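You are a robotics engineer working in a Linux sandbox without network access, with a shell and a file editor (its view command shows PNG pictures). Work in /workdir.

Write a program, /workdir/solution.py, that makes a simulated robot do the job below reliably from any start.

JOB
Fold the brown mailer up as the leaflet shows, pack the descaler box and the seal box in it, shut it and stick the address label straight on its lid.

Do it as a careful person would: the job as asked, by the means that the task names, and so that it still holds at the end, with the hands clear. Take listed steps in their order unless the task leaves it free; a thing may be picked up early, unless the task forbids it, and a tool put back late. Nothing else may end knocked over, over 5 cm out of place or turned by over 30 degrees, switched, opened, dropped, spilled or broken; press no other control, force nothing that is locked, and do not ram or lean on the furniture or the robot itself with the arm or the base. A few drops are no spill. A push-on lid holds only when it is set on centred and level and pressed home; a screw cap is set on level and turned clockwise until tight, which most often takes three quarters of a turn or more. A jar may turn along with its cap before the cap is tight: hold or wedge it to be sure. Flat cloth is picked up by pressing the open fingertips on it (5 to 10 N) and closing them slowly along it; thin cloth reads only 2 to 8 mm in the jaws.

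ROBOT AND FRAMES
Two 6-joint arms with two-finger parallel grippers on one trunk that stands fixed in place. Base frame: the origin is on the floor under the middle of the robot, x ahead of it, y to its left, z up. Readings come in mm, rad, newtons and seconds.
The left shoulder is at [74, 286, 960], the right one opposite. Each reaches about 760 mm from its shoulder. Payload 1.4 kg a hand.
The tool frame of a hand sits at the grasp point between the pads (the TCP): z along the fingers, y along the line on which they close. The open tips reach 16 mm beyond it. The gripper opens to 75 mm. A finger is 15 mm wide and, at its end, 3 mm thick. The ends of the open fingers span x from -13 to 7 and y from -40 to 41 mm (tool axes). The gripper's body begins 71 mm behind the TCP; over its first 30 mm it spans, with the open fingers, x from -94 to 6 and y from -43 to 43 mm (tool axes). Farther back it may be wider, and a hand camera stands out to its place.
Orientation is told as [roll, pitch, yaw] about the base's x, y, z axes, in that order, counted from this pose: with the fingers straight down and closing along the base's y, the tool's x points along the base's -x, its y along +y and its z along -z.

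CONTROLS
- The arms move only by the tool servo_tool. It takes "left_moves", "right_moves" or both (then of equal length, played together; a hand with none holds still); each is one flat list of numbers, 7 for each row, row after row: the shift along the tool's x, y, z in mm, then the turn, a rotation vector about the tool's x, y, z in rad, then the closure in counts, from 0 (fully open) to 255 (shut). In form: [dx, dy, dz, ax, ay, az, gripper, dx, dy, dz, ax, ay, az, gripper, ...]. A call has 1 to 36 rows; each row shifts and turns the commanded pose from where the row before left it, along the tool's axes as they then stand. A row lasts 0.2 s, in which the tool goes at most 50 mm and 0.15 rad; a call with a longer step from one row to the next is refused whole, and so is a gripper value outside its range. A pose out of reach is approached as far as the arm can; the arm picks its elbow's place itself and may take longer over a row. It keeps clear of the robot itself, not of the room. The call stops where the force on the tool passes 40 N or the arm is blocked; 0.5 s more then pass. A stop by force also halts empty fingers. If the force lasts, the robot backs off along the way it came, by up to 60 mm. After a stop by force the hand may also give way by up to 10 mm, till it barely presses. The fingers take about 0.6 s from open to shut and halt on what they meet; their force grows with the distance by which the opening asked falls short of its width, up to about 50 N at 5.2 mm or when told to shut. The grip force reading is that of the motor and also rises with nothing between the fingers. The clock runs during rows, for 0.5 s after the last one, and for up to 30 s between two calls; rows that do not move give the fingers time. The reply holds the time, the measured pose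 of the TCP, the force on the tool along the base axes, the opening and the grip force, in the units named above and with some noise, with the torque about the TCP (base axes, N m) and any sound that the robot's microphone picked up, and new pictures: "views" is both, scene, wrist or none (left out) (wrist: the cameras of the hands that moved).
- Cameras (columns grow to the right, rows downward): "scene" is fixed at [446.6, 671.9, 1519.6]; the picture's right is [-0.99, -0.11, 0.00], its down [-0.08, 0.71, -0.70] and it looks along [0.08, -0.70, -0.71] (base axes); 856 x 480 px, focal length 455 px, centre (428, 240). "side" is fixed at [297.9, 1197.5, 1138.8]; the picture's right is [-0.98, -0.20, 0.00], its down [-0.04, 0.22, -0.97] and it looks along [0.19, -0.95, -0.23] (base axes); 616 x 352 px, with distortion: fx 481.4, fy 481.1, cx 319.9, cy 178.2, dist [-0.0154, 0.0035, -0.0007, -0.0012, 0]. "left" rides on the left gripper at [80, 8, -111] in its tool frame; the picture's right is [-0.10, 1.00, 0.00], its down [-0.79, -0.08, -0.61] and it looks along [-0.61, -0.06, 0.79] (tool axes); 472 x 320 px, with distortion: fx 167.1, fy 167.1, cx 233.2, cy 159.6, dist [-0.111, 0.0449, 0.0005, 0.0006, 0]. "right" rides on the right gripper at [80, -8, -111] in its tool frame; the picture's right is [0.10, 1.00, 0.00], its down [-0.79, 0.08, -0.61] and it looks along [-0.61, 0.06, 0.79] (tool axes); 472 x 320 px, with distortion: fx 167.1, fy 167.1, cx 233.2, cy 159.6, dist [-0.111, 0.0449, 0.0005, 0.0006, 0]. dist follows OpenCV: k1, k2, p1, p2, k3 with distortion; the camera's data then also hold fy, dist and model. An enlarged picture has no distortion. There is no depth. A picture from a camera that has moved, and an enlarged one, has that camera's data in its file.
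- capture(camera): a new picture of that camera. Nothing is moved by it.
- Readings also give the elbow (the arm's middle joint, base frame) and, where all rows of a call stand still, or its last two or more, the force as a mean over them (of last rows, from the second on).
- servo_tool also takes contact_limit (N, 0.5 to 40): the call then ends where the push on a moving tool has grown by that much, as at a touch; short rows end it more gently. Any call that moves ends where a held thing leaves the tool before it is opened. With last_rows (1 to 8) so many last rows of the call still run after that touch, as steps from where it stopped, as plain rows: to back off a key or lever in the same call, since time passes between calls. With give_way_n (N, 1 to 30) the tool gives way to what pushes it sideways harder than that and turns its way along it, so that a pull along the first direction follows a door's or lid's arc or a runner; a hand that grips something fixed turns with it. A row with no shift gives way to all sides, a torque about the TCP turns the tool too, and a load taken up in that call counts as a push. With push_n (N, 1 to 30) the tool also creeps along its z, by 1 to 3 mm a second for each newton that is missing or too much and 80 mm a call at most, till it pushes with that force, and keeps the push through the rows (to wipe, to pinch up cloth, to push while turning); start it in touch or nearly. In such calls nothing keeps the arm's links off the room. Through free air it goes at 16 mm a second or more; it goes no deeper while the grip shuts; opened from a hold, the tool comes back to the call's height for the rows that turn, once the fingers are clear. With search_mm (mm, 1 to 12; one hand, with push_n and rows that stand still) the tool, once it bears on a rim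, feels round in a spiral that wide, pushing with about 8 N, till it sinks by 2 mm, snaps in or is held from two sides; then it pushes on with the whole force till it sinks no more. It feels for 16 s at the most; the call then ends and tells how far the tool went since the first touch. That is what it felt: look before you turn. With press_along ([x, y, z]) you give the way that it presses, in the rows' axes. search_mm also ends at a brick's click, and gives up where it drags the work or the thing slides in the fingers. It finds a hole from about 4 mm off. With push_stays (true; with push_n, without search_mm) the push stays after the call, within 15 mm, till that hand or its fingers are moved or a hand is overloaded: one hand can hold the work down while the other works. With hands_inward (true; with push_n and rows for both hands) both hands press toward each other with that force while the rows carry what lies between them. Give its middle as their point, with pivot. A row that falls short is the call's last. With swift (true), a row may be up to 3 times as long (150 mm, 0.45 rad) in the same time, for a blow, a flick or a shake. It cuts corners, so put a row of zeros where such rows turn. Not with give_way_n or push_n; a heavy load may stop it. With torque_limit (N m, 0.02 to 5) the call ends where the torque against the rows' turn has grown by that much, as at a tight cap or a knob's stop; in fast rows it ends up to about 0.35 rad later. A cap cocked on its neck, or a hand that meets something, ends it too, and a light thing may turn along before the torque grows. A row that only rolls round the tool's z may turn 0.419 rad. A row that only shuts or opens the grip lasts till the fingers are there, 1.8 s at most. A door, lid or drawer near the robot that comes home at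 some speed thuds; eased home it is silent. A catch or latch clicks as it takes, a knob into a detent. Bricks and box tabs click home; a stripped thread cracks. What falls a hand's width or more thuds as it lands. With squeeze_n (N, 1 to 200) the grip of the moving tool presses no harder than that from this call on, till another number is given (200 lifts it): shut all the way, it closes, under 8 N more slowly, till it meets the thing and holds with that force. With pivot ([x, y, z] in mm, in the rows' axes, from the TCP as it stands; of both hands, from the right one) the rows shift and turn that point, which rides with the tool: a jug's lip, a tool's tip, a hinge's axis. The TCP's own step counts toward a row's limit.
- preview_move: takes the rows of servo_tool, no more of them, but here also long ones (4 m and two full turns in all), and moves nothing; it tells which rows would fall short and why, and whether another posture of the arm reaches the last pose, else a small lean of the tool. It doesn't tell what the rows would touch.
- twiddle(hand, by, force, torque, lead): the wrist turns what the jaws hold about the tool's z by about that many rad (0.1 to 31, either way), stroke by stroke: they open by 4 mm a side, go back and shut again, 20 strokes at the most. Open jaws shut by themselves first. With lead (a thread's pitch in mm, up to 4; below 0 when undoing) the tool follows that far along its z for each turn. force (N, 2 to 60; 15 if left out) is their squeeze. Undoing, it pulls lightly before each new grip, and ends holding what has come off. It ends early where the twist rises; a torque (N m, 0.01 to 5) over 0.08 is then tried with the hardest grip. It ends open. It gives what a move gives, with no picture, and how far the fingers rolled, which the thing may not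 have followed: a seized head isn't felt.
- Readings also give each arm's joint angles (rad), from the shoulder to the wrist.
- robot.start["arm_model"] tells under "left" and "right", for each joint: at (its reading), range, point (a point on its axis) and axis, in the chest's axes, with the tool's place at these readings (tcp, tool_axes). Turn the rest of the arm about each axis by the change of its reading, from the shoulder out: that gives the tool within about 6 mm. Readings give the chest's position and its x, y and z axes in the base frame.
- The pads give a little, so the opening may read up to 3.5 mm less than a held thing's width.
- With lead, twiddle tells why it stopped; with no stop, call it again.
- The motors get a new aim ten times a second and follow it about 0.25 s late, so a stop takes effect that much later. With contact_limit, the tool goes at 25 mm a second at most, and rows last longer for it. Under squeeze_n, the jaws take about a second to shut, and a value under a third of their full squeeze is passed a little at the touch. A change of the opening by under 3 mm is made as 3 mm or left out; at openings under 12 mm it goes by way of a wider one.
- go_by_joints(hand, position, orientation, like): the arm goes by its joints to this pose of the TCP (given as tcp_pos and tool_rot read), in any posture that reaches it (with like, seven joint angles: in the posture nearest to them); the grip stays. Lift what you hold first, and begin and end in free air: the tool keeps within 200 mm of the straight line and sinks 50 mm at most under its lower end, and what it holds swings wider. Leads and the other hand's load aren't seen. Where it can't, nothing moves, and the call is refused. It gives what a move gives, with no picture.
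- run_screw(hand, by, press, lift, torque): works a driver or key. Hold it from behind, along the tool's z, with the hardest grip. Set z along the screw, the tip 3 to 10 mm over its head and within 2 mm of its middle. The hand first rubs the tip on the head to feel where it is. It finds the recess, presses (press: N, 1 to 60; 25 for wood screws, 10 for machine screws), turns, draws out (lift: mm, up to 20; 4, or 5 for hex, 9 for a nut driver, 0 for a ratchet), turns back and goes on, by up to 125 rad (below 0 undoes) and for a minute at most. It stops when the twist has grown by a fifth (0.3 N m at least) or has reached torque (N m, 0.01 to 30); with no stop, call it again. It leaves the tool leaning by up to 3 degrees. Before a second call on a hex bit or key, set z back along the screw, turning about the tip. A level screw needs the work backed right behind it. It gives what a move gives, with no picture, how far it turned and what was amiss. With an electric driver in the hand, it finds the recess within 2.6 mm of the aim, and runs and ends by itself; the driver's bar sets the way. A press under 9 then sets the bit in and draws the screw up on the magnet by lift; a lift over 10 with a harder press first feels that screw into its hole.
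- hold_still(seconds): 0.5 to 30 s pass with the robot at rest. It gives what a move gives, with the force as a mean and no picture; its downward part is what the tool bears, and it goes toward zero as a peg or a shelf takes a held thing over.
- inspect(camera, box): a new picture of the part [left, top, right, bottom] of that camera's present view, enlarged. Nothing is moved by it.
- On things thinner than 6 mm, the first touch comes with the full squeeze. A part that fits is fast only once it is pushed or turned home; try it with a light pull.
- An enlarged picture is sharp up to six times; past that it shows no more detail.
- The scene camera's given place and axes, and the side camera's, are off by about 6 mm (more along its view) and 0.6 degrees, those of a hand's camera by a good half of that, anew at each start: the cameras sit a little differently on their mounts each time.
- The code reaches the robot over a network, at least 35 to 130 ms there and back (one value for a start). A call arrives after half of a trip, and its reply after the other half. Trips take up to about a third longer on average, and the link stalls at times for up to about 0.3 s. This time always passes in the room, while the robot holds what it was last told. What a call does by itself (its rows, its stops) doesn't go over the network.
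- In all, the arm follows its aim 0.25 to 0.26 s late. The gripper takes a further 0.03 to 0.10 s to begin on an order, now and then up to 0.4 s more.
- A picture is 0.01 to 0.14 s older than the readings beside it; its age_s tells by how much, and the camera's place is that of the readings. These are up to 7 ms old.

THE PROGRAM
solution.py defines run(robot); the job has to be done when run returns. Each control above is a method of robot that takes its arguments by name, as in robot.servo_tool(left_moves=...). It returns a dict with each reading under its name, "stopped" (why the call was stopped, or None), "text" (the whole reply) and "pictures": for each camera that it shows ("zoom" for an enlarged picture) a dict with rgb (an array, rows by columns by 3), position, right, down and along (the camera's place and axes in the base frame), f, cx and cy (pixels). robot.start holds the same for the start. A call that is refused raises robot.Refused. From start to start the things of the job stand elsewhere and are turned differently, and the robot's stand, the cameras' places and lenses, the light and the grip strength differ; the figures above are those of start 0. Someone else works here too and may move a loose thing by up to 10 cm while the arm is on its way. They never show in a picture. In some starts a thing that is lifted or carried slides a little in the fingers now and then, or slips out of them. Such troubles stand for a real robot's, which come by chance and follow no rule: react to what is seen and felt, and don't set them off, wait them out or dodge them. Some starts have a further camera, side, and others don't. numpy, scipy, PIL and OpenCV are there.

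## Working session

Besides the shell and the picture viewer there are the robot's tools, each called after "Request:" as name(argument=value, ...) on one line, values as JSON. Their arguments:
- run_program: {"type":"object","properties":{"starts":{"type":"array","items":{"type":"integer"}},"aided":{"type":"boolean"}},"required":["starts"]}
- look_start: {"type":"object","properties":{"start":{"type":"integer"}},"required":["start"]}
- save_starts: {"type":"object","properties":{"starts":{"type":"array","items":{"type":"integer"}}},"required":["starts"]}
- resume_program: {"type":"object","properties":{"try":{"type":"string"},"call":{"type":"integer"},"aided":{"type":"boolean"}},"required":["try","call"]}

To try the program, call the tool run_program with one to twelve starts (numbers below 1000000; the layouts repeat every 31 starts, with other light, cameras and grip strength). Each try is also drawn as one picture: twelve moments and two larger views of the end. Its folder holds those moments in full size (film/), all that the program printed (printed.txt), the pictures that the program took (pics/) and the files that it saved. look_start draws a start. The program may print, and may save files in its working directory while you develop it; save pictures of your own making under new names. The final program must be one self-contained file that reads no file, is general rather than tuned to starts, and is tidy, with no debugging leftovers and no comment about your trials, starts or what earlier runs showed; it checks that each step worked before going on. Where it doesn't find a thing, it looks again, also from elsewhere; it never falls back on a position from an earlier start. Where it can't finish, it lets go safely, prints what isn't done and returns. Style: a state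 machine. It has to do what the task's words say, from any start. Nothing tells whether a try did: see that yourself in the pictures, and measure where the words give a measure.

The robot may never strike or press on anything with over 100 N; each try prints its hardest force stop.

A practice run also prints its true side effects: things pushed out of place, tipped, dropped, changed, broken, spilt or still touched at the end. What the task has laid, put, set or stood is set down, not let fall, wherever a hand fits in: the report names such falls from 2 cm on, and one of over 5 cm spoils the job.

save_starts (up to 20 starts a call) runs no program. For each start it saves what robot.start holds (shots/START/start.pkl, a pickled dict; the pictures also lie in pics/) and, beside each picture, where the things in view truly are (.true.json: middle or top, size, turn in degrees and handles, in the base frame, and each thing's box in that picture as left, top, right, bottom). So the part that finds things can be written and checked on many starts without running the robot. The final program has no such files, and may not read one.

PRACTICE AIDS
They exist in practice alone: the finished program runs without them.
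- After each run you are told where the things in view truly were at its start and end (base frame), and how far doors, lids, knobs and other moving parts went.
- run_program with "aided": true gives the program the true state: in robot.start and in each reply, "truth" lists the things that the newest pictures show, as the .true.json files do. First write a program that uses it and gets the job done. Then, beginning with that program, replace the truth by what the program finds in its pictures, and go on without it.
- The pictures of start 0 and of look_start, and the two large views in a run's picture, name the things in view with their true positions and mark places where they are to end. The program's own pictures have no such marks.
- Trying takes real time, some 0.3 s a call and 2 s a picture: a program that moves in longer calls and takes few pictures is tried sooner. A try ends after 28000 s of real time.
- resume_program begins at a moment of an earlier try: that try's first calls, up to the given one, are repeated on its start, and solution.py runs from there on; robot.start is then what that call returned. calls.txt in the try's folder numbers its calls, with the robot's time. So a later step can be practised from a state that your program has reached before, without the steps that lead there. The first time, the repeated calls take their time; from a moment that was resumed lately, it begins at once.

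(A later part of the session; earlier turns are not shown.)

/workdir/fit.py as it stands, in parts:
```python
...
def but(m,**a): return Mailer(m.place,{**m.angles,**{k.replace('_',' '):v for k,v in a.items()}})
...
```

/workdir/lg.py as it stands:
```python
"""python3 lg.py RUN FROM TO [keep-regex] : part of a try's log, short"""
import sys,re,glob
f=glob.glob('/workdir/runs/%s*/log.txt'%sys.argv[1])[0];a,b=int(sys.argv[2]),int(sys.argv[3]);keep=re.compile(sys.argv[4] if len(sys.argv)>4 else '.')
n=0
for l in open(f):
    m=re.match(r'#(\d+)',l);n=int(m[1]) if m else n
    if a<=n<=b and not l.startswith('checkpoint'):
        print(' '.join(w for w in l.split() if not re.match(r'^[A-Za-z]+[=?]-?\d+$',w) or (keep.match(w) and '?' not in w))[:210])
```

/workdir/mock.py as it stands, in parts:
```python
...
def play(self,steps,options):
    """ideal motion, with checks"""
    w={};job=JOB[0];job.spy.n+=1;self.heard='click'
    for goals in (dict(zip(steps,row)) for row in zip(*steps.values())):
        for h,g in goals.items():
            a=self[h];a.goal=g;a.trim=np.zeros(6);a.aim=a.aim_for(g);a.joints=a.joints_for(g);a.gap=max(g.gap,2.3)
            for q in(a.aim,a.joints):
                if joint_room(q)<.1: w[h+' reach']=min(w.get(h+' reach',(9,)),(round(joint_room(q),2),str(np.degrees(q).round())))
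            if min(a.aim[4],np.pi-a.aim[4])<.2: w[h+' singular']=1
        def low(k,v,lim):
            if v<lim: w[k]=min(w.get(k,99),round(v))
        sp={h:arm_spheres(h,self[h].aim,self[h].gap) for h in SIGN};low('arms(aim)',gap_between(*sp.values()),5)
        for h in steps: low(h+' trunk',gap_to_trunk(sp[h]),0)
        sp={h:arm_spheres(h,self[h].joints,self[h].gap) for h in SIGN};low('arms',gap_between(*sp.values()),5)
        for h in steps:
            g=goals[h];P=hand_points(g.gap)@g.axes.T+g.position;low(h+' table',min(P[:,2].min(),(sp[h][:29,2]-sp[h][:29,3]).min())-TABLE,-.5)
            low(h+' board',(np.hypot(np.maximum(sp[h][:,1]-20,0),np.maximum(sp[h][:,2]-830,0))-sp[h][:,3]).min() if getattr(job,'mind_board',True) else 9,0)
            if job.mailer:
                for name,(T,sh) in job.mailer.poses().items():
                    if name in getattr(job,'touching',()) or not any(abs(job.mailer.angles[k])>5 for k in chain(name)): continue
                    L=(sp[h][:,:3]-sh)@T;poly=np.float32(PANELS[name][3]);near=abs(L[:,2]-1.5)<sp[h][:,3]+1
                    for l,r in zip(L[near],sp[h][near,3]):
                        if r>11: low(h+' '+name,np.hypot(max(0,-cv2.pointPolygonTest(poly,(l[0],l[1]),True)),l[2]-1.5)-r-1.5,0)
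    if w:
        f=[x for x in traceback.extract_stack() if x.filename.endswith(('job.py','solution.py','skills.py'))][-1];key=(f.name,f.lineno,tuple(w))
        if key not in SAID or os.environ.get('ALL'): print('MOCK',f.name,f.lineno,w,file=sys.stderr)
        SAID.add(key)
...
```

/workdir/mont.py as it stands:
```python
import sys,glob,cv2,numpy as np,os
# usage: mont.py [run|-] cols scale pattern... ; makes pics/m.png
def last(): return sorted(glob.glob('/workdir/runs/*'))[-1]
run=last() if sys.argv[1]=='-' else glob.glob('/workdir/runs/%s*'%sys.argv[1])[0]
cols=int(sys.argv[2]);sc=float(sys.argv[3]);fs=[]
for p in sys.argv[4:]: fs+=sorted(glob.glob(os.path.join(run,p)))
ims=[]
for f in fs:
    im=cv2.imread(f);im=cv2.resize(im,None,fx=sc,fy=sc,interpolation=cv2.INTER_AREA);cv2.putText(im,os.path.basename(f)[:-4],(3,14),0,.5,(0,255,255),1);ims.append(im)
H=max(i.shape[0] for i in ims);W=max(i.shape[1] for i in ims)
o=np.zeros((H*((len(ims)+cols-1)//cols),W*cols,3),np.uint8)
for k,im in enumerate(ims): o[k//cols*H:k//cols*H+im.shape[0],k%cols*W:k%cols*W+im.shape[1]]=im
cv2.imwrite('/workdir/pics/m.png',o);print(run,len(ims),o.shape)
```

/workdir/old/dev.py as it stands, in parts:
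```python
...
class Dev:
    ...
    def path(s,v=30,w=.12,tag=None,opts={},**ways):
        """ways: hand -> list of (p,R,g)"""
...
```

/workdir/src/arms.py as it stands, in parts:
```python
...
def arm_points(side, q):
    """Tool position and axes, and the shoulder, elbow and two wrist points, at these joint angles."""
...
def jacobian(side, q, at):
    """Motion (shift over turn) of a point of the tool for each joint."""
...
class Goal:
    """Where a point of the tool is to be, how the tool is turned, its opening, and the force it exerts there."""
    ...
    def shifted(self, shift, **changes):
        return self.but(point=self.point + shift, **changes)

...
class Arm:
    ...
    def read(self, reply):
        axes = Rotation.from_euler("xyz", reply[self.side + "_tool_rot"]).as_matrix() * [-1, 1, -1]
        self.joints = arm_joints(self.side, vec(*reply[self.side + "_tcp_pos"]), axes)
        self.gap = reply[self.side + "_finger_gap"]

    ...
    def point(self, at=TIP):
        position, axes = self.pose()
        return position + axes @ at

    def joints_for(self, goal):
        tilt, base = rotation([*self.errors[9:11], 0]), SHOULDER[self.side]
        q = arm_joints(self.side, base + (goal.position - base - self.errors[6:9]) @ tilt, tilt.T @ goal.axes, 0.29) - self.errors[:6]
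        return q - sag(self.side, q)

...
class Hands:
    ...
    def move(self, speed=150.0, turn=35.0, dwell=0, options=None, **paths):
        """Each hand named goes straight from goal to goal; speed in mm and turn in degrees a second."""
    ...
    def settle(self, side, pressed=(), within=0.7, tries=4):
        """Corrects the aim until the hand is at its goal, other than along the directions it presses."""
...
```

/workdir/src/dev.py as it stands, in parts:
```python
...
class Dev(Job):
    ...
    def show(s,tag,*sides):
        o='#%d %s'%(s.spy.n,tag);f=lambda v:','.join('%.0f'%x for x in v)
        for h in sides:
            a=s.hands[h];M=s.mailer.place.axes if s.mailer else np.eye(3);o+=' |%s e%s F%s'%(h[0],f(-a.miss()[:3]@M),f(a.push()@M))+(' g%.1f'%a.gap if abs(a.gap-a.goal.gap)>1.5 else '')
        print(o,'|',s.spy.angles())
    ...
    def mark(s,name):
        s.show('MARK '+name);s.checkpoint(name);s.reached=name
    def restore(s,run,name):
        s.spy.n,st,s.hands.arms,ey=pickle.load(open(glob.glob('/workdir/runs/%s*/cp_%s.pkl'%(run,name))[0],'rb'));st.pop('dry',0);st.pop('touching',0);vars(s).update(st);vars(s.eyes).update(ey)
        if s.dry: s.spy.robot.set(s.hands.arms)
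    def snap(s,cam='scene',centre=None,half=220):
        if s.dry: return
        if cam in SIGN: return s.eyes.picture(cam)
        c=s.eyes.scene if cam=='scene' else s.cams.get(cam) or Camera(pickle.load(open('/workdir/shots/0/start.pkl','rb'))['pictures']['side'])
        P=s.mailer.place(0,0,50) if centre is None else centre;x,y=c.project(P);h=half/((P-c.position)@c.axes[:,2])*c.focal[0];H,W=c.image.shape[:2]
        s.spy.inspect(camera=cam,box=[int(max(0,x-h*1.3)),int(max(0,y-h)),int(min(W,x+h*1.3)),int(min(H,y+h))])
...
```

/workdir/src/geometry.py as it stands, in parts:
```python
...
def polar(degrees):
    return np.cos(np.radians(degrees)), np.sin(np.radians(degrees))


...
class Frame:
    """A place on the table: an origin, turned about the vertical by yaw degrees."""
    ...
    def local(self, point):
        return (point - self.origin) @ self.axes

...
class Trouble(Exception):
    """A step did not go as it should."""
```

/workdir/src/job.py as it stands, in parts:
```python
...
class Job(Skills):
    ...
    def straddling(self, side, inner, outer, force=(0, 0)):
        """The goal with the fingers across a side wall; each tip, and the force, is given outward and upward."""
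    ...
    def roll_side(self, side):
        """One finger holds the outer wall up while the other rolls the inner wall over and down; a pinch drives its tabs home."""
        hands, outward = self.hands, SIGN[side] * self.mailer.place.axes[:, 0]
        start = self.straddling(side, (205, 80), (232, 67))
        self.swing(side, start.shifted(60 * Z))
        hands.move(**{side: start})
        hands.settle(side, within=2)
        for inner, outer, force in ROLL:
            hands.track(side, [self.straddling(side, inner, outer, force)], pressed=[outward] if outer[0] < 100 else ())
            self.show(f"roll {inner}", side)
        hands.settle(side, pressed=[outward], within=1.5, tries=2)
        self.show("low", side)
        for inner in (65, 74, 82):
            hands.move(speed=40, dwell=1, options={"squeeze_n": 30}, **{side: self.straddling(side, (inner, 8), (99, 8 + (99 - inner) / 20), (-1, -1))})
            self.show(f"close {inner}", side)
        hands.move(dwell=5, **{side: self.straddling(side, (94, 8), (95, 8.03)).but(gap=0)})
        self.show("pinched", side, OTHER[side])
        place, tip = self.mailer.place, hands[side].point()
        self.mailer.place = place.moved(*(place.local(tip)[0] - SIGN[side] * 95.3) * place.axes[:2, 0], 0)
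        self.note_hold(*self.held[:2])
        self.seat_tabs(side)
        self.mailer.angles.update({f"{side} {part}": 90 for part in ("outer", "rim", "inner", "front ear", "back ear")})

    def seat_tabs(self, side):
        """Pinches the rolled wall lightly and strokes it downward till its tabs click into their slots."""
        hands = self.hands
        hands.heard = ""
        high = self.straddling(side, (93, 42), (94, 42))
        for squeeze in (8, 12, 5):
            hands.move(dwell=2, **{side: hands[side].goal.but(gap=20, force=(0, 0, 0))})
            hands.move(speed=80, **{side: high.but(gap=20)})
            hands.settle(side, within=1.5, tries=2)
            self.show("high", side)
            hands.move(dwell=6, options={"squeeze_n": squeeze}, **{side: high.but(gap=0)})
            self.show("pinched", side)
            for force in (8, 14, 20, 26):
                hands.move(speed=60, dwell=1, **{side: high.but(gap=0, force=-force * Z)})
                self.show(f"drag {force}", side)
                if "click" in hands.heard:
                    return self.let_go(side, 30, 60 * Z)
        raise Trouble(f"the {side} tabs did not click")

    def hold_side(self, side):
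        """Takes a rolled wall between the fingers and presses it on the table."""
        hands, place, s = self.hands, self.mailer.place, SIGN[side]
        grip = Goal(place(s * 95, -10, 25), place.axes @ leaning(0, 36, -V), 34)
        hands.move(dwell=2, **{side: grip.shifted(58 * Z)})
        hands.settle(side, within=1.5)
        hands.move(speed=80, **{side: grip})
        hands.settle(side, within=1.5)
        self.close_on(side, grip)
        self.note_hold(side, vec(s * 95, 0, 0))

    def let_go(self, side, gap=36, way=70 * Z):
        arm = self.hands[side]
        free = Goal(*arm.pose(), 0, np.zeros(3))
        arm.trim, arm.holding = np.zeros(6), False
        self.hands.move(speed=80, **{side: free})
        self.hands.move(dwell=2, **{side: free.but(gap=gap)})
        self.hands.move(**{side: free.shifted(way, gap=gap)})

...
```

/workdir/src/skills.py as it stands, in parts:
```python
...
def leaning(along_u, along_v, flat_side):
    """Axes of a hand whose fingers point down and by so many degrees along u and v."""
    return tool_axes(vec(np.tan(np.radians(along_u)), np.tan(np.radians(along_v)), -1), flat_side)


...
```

View /workdir/start0/pics/000_side.png

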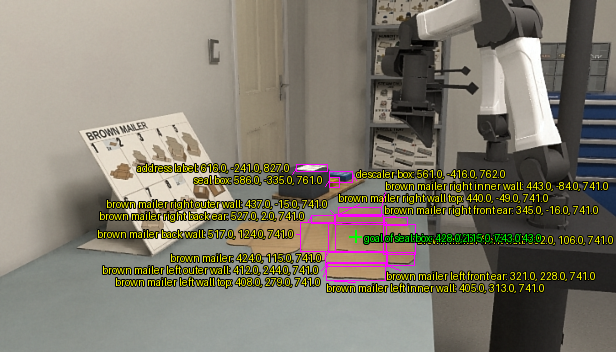

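```bash
cd /workdir && python3 - <<'E'
s=open('src/job.py').read()
a=s.index('    def seat_tabs');b=s.index('    def hold_side')
s=s[:a]+'''    def seat_tabs(self, side):
        """The palm presses on the rim, and the fingertips pinch the wall's foot and ease off, till the tabs click into their slots."""
        hands, place = self.hands, self.mailer.place
        seat = Goal(place(SIGN[side] * 94.5, 28, 10), place.axes @ leaning(0, 45, -V), 15)
        hands.move(dwell=2, **{side: hands[side].goal.but(gap=15, force=(0, 0, 0))})
        hands.move(speed=60, **{side: seat.shifted(10 * Z)})
        hands.settle(side, within=1.5, tries=2)
        self.show("over", side)
        for force in (6, 10, 14):
            for gap in (15, 0, 13):
                hands.move(speed=60, dwell=5, options={"squeeze_n": 15}, **{side: seat.but(gap=gap, force=-force * Z)})
                self.show(f"palm {force} {gap} {place.local(hands[side].point()).round()}", side)
                if hands.heard.count("click") >= 2:
                    return self.let_go(side, 30, 60 * Z)
        raise Trouble(f"the {side} tabs did not click")

'''+s[b:]
s=s.replace('''        start = self.straddling(side, (205, 80), (232, 67))
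''','''        hands.heard = ""
        start = self.straddling(side, (205, 80), (232, 67))
''')
open('src/job.py','w').write(s)
s=open('src/dev.py').read()
s=s.replace("""+(' g%.1f'%a.gap""","""+' o%.0f'%np.linalg.norm(arm_points(h,a.aim)[0]-arm_points(h,a.joints)[0])+(' g%.1f'%a.gap""")
open('src/dev.py','w').write(s)
E
grep "checkpoint [HBF]" runs/071_start[1346]/log.txt
cat > solution.py <<'E'
import sys; sys.path.insert(0,'/workdir/src')
from dev import *
@quietly
def run(d):
    d.restore('071_start1','H');d.touching=tuple(PANELS)
    try: d.roll_side('right')
    finally: d.snap('side' if 0 else 'scene',d.mailer.place(90,0,60),130)
    d.mark('R')
E
python3 mock.py 1; python3 - <<'E'
import sys; sys.path.insert(0,'/workdir')
from fit import *
def comp(h,g):
    q=ARM[h].joints_for(g);J=jacobian(h,q,g.at)[:3];J0=jacobian(h,q,np.zeros(3))[:3];return J0@np.diag(SERVO_GIVE+LINK_GIVE)@J.T
P=Frame(405,295,8)
for ang,lean in((45,(8,58)),(65,(15,58)),(100,(26,58)),(140,(32,45))):
    c,s_=polar(ang);g=Goal(P(-24,-61.5-50*c,50*s_),P.axes@leaning(*lean,-U));C=P.axes.T@comp('right',g)@P.axes
    print(ang,'per N along v',C[:,1],'up',C[:,2],'normal',np.linalg.norm(C@vec(0,s_,c)))
E
```

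```text
runs/071_start1/log.txt:checkpoint B call 184
runs/071_start1/log.txt:checkpoint F call 238
runs/071_start1/log.txt:checkpoint H call 314
runs/071_start3/log.txt:checkpoint B call 159
runs/071_start4/log.txt:checkpoint B call 172
runs/071_start6/log.txt:checkpoint B call 170
runs/071_start6/log.txt:checkpoint F call 221
runs/071_start6/log.txt:checkpoint H call 298
45 per N along v [-1.1  3.5  2.8] up [1.9 2.8 8. ] normal 8.860282696850131
65 per N along v [-1.3  3.6  3.1] up [2.2 3.1 8.5] normal 7.870609218638998
100 per N along v [-1.7  3.8  3.6] up [2.7 3.6 9.7] normal 4.2175744781110875
140 per N along v [-1.7  5.5  5. ] up [ 3.5  4.9 10.5] normal 6.169006324746516MOCK roll_side 329 {'right board': -9}
MOCK roll_side 332 {'right board': -8}
mock done ["TROUBLE the right tabs did not click ['6, in run', '344, in roll_side']\n"]
```

```bash
cd /workdir && sed -i "s/self.heard='click'/self.heard='click, click'/" mock.py && python3 mock.py 1
```

```text
MOCK roll_side 329 {'right board': -9}
MOCK roll_side 332 {'right board': -8}
mock done []
```

Request:
resume_program(try="071_start1", call=314, aided=true)

```text
start 1: the program ran to its end; ended at 554 s after 33 calls; force stops 0; side effects: sp box front is still touched; sp box right side is still touched; sp box right inner is still touched; sp box right roll is still touched; picture: runs/072_start1/film.png
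truly, at the start (base frame, mm): brown mailer middle [410.0, 231.0, 741.0], turned -63.0 degrees; descaler box middle [424.0, -114.0, 762.0], turned -139.0 degrees; brown mailer inside top [414.0, 232.0, 743.0], turned -63.0 degrees; seal box middle [480.0, -178.0, 761.0], turned -139.0 degrees; address label middle [543.0, -253.0, 827.0], turned -139.0 degrees; brown mailer front wall middle [327.0, 189.0, 741.0], turned to 0.0 degrees (shut 90.0, open 0.0); brown mailer right front ear middle [383.0, 80.0, 741.0], turned to -0.0 degrees (shut 90.0, open 0.0); brown mailer left front ear middle [273.0, 299.0, 741.0], turned to -0.0 degrees (shut 90.0, open 0.0); brown mailer right outer wall middle [468.0, 114.0, 741.0], turned to 0.0 degrees (shut 90.0, open 0.0); brown mailer right wall top middle [484.0, 83.0, 741.0], turned to 0.0 degrees (shut 90.0, open 0.0); brown mailer left outer wall middle [352.0, 347.0, 741.0], turned to 0.0 degrees (shut 90.0, open 0.0); brown mailer right inner wall middle [499.0, 53.0, 741.0], turned to 0.0 degrees (shut 90.0, open 0.0); brown mailer back wall middle [493.0, 272.0, 741.0], turned to -0.0 degrees (shut 90.0, open 0.0); brown mailer left wall top middle [336.0, 378.0, 741.0], turned to 0.0 degrees (shut 90.0, open 0.0); brown mailer right back ear middle [547.0, 162.0, 741.0], turned to 0.0 degrees (shut 90.0, open 0.0); brown mailer left inner wall middle [321.0, 409.0, 741.0], turned to 0.0 degrees (shut 90.0, open 0.0)
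truly, at the end (base frame, mm): brown mailer middle [404.0, 234.0, 741.0], turned -77.0 degrees; descaler box middle [424.0, -114.0, 762.0], turned -139.0 degrees; brown mailer inside top [408.0, 235.0, 743.0], turned -77.0 degrees; seal box middle [480.0, -178.0, 761.0], turned -139.0 degrees; address label middle [543.0, -253.0, 827.0], turned -139.0 degrees; brown mailer right outer wall middle [427.0, 139.0, 773.0], turned to 90.4 degrees (shut 90.0, open 0.0); brown mailer right inner wall middle [425.0, 148.0, 776.0], turned to 106.3 degrees (shut 90.0, open 0.0); brown mailer right back ear middle [463.0, 151.0, 775.0], turned to 91.0 degrees (shut 90.0, open 0.0); brown mailer right wall top middle [426.0, 142.0, 806.0], turned to 69.0 degrees (shut 90.0, open 0.0); brown mailer right front ear middle [394.0, 134.0, 771.0], turned to 90.0 degrees (shut 90.0, open 0.0); brown mailer left front ear middle [309.0, 336.0, 772.0], turned to -17.0 degrees (shut 90.0, open 0.0); brown mailer front wall middle [345.0, 220.0, 773.0], turned to 90.8 degrees (shut 90.0, open 0.0); brown mailer left outer wall middle [374.0, 361.0, 742.0], turned to 0.6 degrees (shut 90.0, open 0.0); brown mailer back wall middle [468.0, 249.0, 773.0], turned to 83.1 degrees (shut 90.0, open 0.0); brown mailer right lid wing middle [510.0, 146.0, 864.0], turned to 0.0 degrees (shut 90.0, open 0.0); brown mailer left wall top middle [366.0, 395.0, 742.0], turned to 0.2 degrees (shut 90.0, open 0.0)
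truly, parts that move: brown mailer front wall turns from 90 (shut) to 0 (open) degrees: 0 at the start, 0 to 151.4 on the way, 90.8 at the end; brown mailer right front ear turns from 90 (shut) to 0 (open) degrees: -0 at the start, -36.5 to 154.9 on the way, 90 at the end; brown mailer left front ear turns from 90 (shut) to 0 (open) degrees: -0 at the start, -36.5 to 1.4 on the way, -17 at the end; brown mailer right outer wall turns from 90 (shut) to 0 (open) degrees: 0 at the start, 0 to 90.4 on the way, 90.4 at the end; brown mailer right wall top turns from 90 (shut) to 0 (open) degrees: 0 at the start, 0 to 70.1 on the way, 69 at the end; brown mailer left outer wall turns from 90 (shut) to 0 (open) degrees: 0 at the start, 0 to 1.6 on the way, 0.6 at the end; brown mailer right inner wall turns from 90 (shut) to 0 (open) degrees: 0 at the start, 0 to 121.4 on the way, 106.3 at the end; brown mailer back wall turns from 90 (shut) to 0 (open) degrees: -0 at the start, -0 to 153.6 on the way, 83.1 at the end
TROUBLE the right tabs did not click ['6, in run', '344, in roll_side']
reached E
```

```bash
cd /workdir && python3 lg.py 072_start1 329 400 'R[OTI]|B='; python3 mont.py 072_start1 2 0.8 'pics/*zoom.png' 
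```

```text
#329 close 65 |r e2,4,0 F-2,1,-5 o21 | 402,231,741 y-78 B=79 RI=109 RO=89 RT=43
#330 close 74 |r e0,4,1 F-2,1,-5 o21 g30.1 | 402,231,741 y-78 B=79 RI=114 RO=89 RT=44
#331 close 82 |r e-3,4,0 F-2,1,-5 o20 g28.1 | 402,231,742 y-78 B=80 RI=115 RO=89 RT=45
#332 pinched |r e-4,3,0 F-1,1,-4 o16 g20.5 |l e-1,-6,-3 F-1,-0,-17 o39 g2.3 | 402,231,742 y-78 B=80 RI=117 RO=89 RT=50
#336 over |r e3,-1,-2 F-2,6,-5 o15 g13.3 | 404,234,741 y-77 B=82 RI=118 RO=90 RT=57
#337 palm 6 15 [97. 28. 18.] |r e2,-0,8 F-3,8,-13 o60 g13.3 | 404,234,741 y-77 B=82 RI=112 RO=90 RT=63
#338 palm 6 0 [98. 28. 18.] |r e4,0,8 F-3,8,-13 o60 g9.6 | 404,234,741 y-77 B=82 RI=114 RO=90 RT=65
#339 palm 6 13 [97. 29. 18.] |r e2,1,8 F-3,8,-13 o60 | 404,234,741 y-77 B=82 RI=110 RO=90 RT=66
#340 palm 10 15 [95. 29. 17.] |r e1,1,7 F-3,8,-17 o92 | 404,234,741 y-77 B=83 RI=106 RO=90 RT=69
#341 palm 10 0 [96. 29. 17.] |r e1,1,7 F-3,8,-17 o92 g12.8 | 404,234,741 y-77 B=83 RI=107 RO=90 RT=68
#342 palm 10 13 [96. 29. 17.] |r e1,1,7 F-3,8,-17 o92 | 404,234,741 y-77 B=83 RI=107 RO=90 RT=68
#343 palm 14 15 [95. 29. 17.] |r e0,1,7 F-3,8,-18 o101 | 404,234,741 y-77 B=83 RI=104 RO=90 RT=70
#344 palm 14 0 [95. 29. 17.] |r e0,1,7 F-3,8,-18 o101 g13.9 | 404,234,741 y-77 B=83 RI=105 RO=90 RT=69
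#345 palm 14 13 [95. 29. 17.] |r e0,1,7 F-3,8,-18 o101 | 404,234,741 y-77 B=83 RI=105 RO=90 RT=69
TROUBLE the right tabs did not click ['6, in run', '344, in roll_side']
#346 trouble |l e-2,-5,-3 F-1,-0,-17 o39 g2.4 |r e0,1,7 F-3,8,-18 o101 | 404,234,741 y-77 B=83 RI=105 RO=90 RT=69
/workdir/runs/072_start1 2 (384, 1370, 3)
```

View /workdir/pics/m.png

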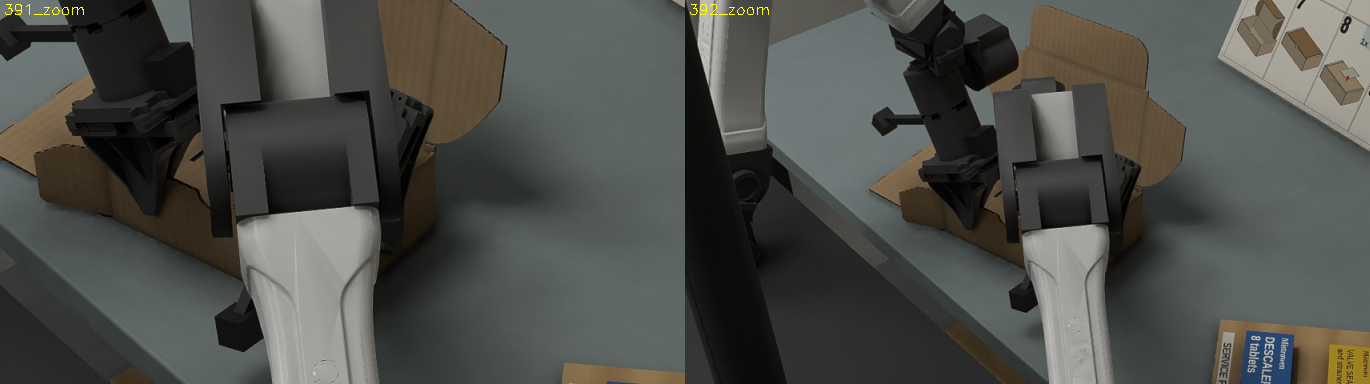

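```bash
cd /workdir && for n in 1 2 6; do echo == $n; python3 lg.py 071_start$n 130 300 'B=|F=' | grep -E "push 1[234]|unpinned|press|MARK [BF]" | awk '{ if ($2=="press" && $3=="1") {last=$0; n++} else { if (last!="") {print last, "x"n; last=""; n=0}; print} }' | cut -c1-130; done; python3 lg.py 071_start1 245 285 'B=|rbe|rfe|LID'
```

```text
== 1
#168 push 120 |l e2,0,1 F-0,-7,-3 | 405,241,741 y8 B=118
#169 push 135 |l e2,1,-2 F-0,-7,-6 | 405,241,741 y8 B=134
#172 unpinned |l e0,7,-8 F0,-3,-7 | 405,241,741 y8 B=134
#174 press 0.55 [ -1. -39. 25.] 148 |l e-1,0,-5 F-0,-3,-14 | 404,232,741 y8 B=138
#175 press 0.8 [ -2. -40. 21.] 152 |l e-0,-1,-3 F-0,-5,-22 | 404,232,741 y8 B=142
#176 press 0.95 [ -2. -42. 19.] 155 |l e-1,-1,-2 F-0,-6,-27 | 404,232,741 y8 B=145
#180 press 1 [ -4. -45. 14.] 163 |l e-0,-1,-2 F-0,-7,-29 | 404,232,741 y8 B=153 x4
#184 MARK B | 404,206,741 y8 B=88
#218 push 130 |r e-3,-1,0 F0,5,-3 | 400,296,741 y6 B=85 F=123
#219 push 140 |r e-3,0,0 F0,5,-6 | 400,296,741 y6 B=85 F=136
#228 press 0.55 [36. 40. 25.] 148 |l e-0,1,-4 F0,3,-12 |r e-1,-0,-3 F-0,1,-8 | 400,296,741 y6 B=85 F=144
#229 press 0.8 [35. 41. 22.] 152 |l e-0,1,-3 F-0,4,-19 |r e-1,-1,-3 F-0,1,-8 | 400,296,741 y6 B=85 F=146
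#230 press 0.95 [35. 43. 20.] 155 |l e-1,1,-2 F-0,5,-23 |r e-1,-1,-2 F-0,2,-8 | 400,296,741 y6 B=85 F=149
#231 press 1 [34. 44. 18.] 157 |l e-1,1,-2 F-0,5,-24 |r e-0,-0,-1 F-0,1,-8 | 400,296,741 y6 B=85 F=151 x1
#238 MARK F | 397,322,741 y7 B=84 F=88
== 2
#170 push 120 |l e-0,1,1 F-0,-6,-2 | 395,234,741 y8 B=120
#171 push 135 |l e1,4,-1 F-0,-8,-6 | 395,234,741 y8 B=133
#174 unpinned |l e1,5,-8 F-0,-2,-6 | 395,234,741 y8 B=134
#176 press 0.55 [ 0. -34. 27.] 142 |l e-0,2,-5 F0,-3,-14 | 395,229,741 y8 B=139
#177 press 0.8 [ 0. -34. 23.] 146 |l e-0,0,-4 F0,-5,-22 | 395,229,741 y8 B=143
#178 press 0.95 [ -0. -35. 21.] 149 |l e-0,-2,-2 F0,-6,-27 | 395,229,741 y8 B=146
#183 press 1 [ -0. -40. 13.] 162 |l e0,-2,-4 F0,-6,-28 | 395,229,741 y8 B=160 x5
#187 MARK B | 397,199,741 y7 B=91
#222 push 130 |r e-5,-3,0 F1,5,-4 | 401,282,741 y6 B=88 F=125
#223 push 140 |r e-6,-1,-0 F1,6,-6 | 401,282,741 y6 B=88 F=137
#229 press 0.55 [37. 39. 26.] 147 |l e-0,1,-2 F0,3,-13 |r e-1,-3,-4 F-0,2,-9 | 401,282,741 y6 B=88 F=144
#230 press 0.8 [36. 40. 24.] 150 |l e-0,1,-2 F0,4,-19 |r e-1,-2,-4 F0,2,-9 | 401,282,741 y6 B=88 F=147
#231 press 0.95 [36. 41. 22.] 152 |l e-0,1,-2 F0,5,-23 |r e-1,-1,-2 F-0,2,-8 | 401,282,741 y6 B=88 F=149
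#233 press 1 [36. 43. 18.] 158 |l e0,2,-3 F0,5,-24 |r e-2,-2,-3 F0,2,-9 | 401,282,741 y6 B=88 F=155 x2
#240 MARK F | 401,309,742 y8 B=86 F=91
== 6
#154 push 120 |l e-2,0,-2 F-1,-5,-2 | 393,230,741 y11 B=121
#155 push 135 |l e-1,4,-3 F-0,-7,-5 | 393,230,741 y11 B=134
#158 unpinned |l e1,2,-5 F0,-2,-7 | 393,230,741 y11 B=136
#160 press 0.55 [ -1. -37. 30.] 141 |l e-1,-1,-2 F0,-3,-15 | 393,229,741 y11 B=141
#161 press 0.8 [ -2. -40. 28.] 145 |l e-1,-3,-2 F0,-5,-22 | 393,229,741 y11 B=145
#162 press 0.95 [ -2. -41. 26.] 148 |l e-0,-2,-2 F0,-6,-28 | 393,229,741 y11 B=148
#166 press 1 [ -2. -47. 16.] 161 |l e-0,-0,-1 F0,-7,-30 | 393,229,741 y11 B=162 x4
#170 MARK B | 395,211,741 y11 B=93
#203 push 130 |r e-3,-3,-3 F0,4,-3 | 399,296,741 y9 B=90 F=128
#204 push 140 |r e-3,-4,-2 F1,7,-6 | 399,296,741 y9 B=90 F=137
#210 press 0.55 [42. 41. 29.] 145 |l e-1,1,-2 F-0,3,-13 |r e-1,-2,-4 F-1,1,-8 | 399,296,741 y9 B=90 F=144
#211 press 0.8 [41. 43. 26.] 148 |l e-1,1,-2 F0,4,-19 |r e-1,-1,-3 F-1,1,-8 | 399,296,741 y9 B=90 F=147
#212 press 0.95 [41. 44. 24.] 151 |l e-0,1,-2 F0,5,-23 |r e-0,-0,-2 F-1,1,-8 | 399,296,741 y9 B=90 F=150
#214 press 1 [41. 46. 19.] 157 |l e-0,1,-3 F0,5,-24 |r e-1,-1,-3 F-1,1,-8 | 399,296,741 y9 B=90 F=157 x2
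#221 MARK F | 398,321,742 y6 B=89 F=91
#248 MARK G | 397,323,742 y7 B=83 LID=-5 rfe=-17
seen q0.64 ~1 ~1 [376.4 287.2] -86.3 rfe=-23 rbe=-36
#258 ready |r e3,2,-1 F-1,0,-1 | 386,283,742 y-86 B=83 rbe=-21
#259 ear -7 |r e3,-4,-12 F-1,-0,-0 | 386,283,742 y-86 B=83 rbe=1 rfe=-17
#260 ear 36 |r e2,1,-6 F-1,-0,0 | 386,283,742 y-86 t1 B=83 rbe=33 rfe=-17
#261 ear 78 |r e-2,2,-1 F-0,-1,1 | 386,283,742 y-86 B=83 rbe=81 rfe=-17
#262 ear 121 |r e-2,3,10 F-4,2,-2 | 386,283,742 y-86 B=76 LID=-5 rbe=124 rfe=-17
#263 ear 150 |r e-1,2,6 F-3,3,-1 | 386,283,742 y-86 B=76 LID=-5 rbe=150 rfe=-17
#264 most |r e0,1,0 F-2,1,-1 | 386,283,742 y-86 B=76 LID=-5 rbe=150 rfe=-17
#271 ready |r e2,-3,-0 F-2,0,-1 | 386,283,742 y-86 B=76 rbe=80 rfe=-17
#272 ear 4 |r e-5,1,1 F1,1,0 | 386,283,742 y-86 B=76 rbe=80 rfe=15
#273 ear 44 |r e1,-4,1 F-2,1,-1 | 386,284,742 y-86 B=76 rbe=80 rfe=37
#274 ear 83 |r e3,1,-2 F-4,2,-2 | 386,284,742 y-86 B=76 rbe=80 rfe=82
#275 ear 123 |r e-2,-5,-2 F0,-1,1 | 386,284,742 y-86 B=76 rbe=80 rfe=131
#276 ear 150 |r e-1,-4,-4 F1,-1,1 | 386,284,742 y-86 B=76 rbe=80 rfe=154
#278 most |r e0,1,2 F1,-0,0 | 386,284,742 y-86 B=76 rbe=80 rfe=151
#280 MARK E | 386,284,742 y-86 B=76 rbe=80 rfe=83
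seen q0.31 [404.4 332.2] -86.0 rfe=81 rbe=81
```

```bash
cd /workdir; ls; wc -l src/*.py; cat solution.py
```

```text
fit.py
layouts.json
lg.py
mock.py
mont.py
old
pics
plot.py
rect.py
runs
scan.py
shots
solution.py
src
start0
state_a.pkl
state_b.pkl
t_vis.py
truepose.json
  305 src/arms.py
  221 src/cameras.py
   75 src/dev.py
   71 src/geometry.py
  467 src/job.py
   71 src/mailer.py
  190 src/seeing.py
  205 src/skills.py
 1605 total
import sys; sys.path.insert(0,'/workdir/src')
from dev import *
@quietly
def run(d):
    d.restore('071_start1','H');d.touching=tuple(PANELS)
    try: d.roll_side('right')
    finally: d.snap('side' if 0 else 'scene',d.mailer.place(90,0,60),130)
    d.mark('R')
```

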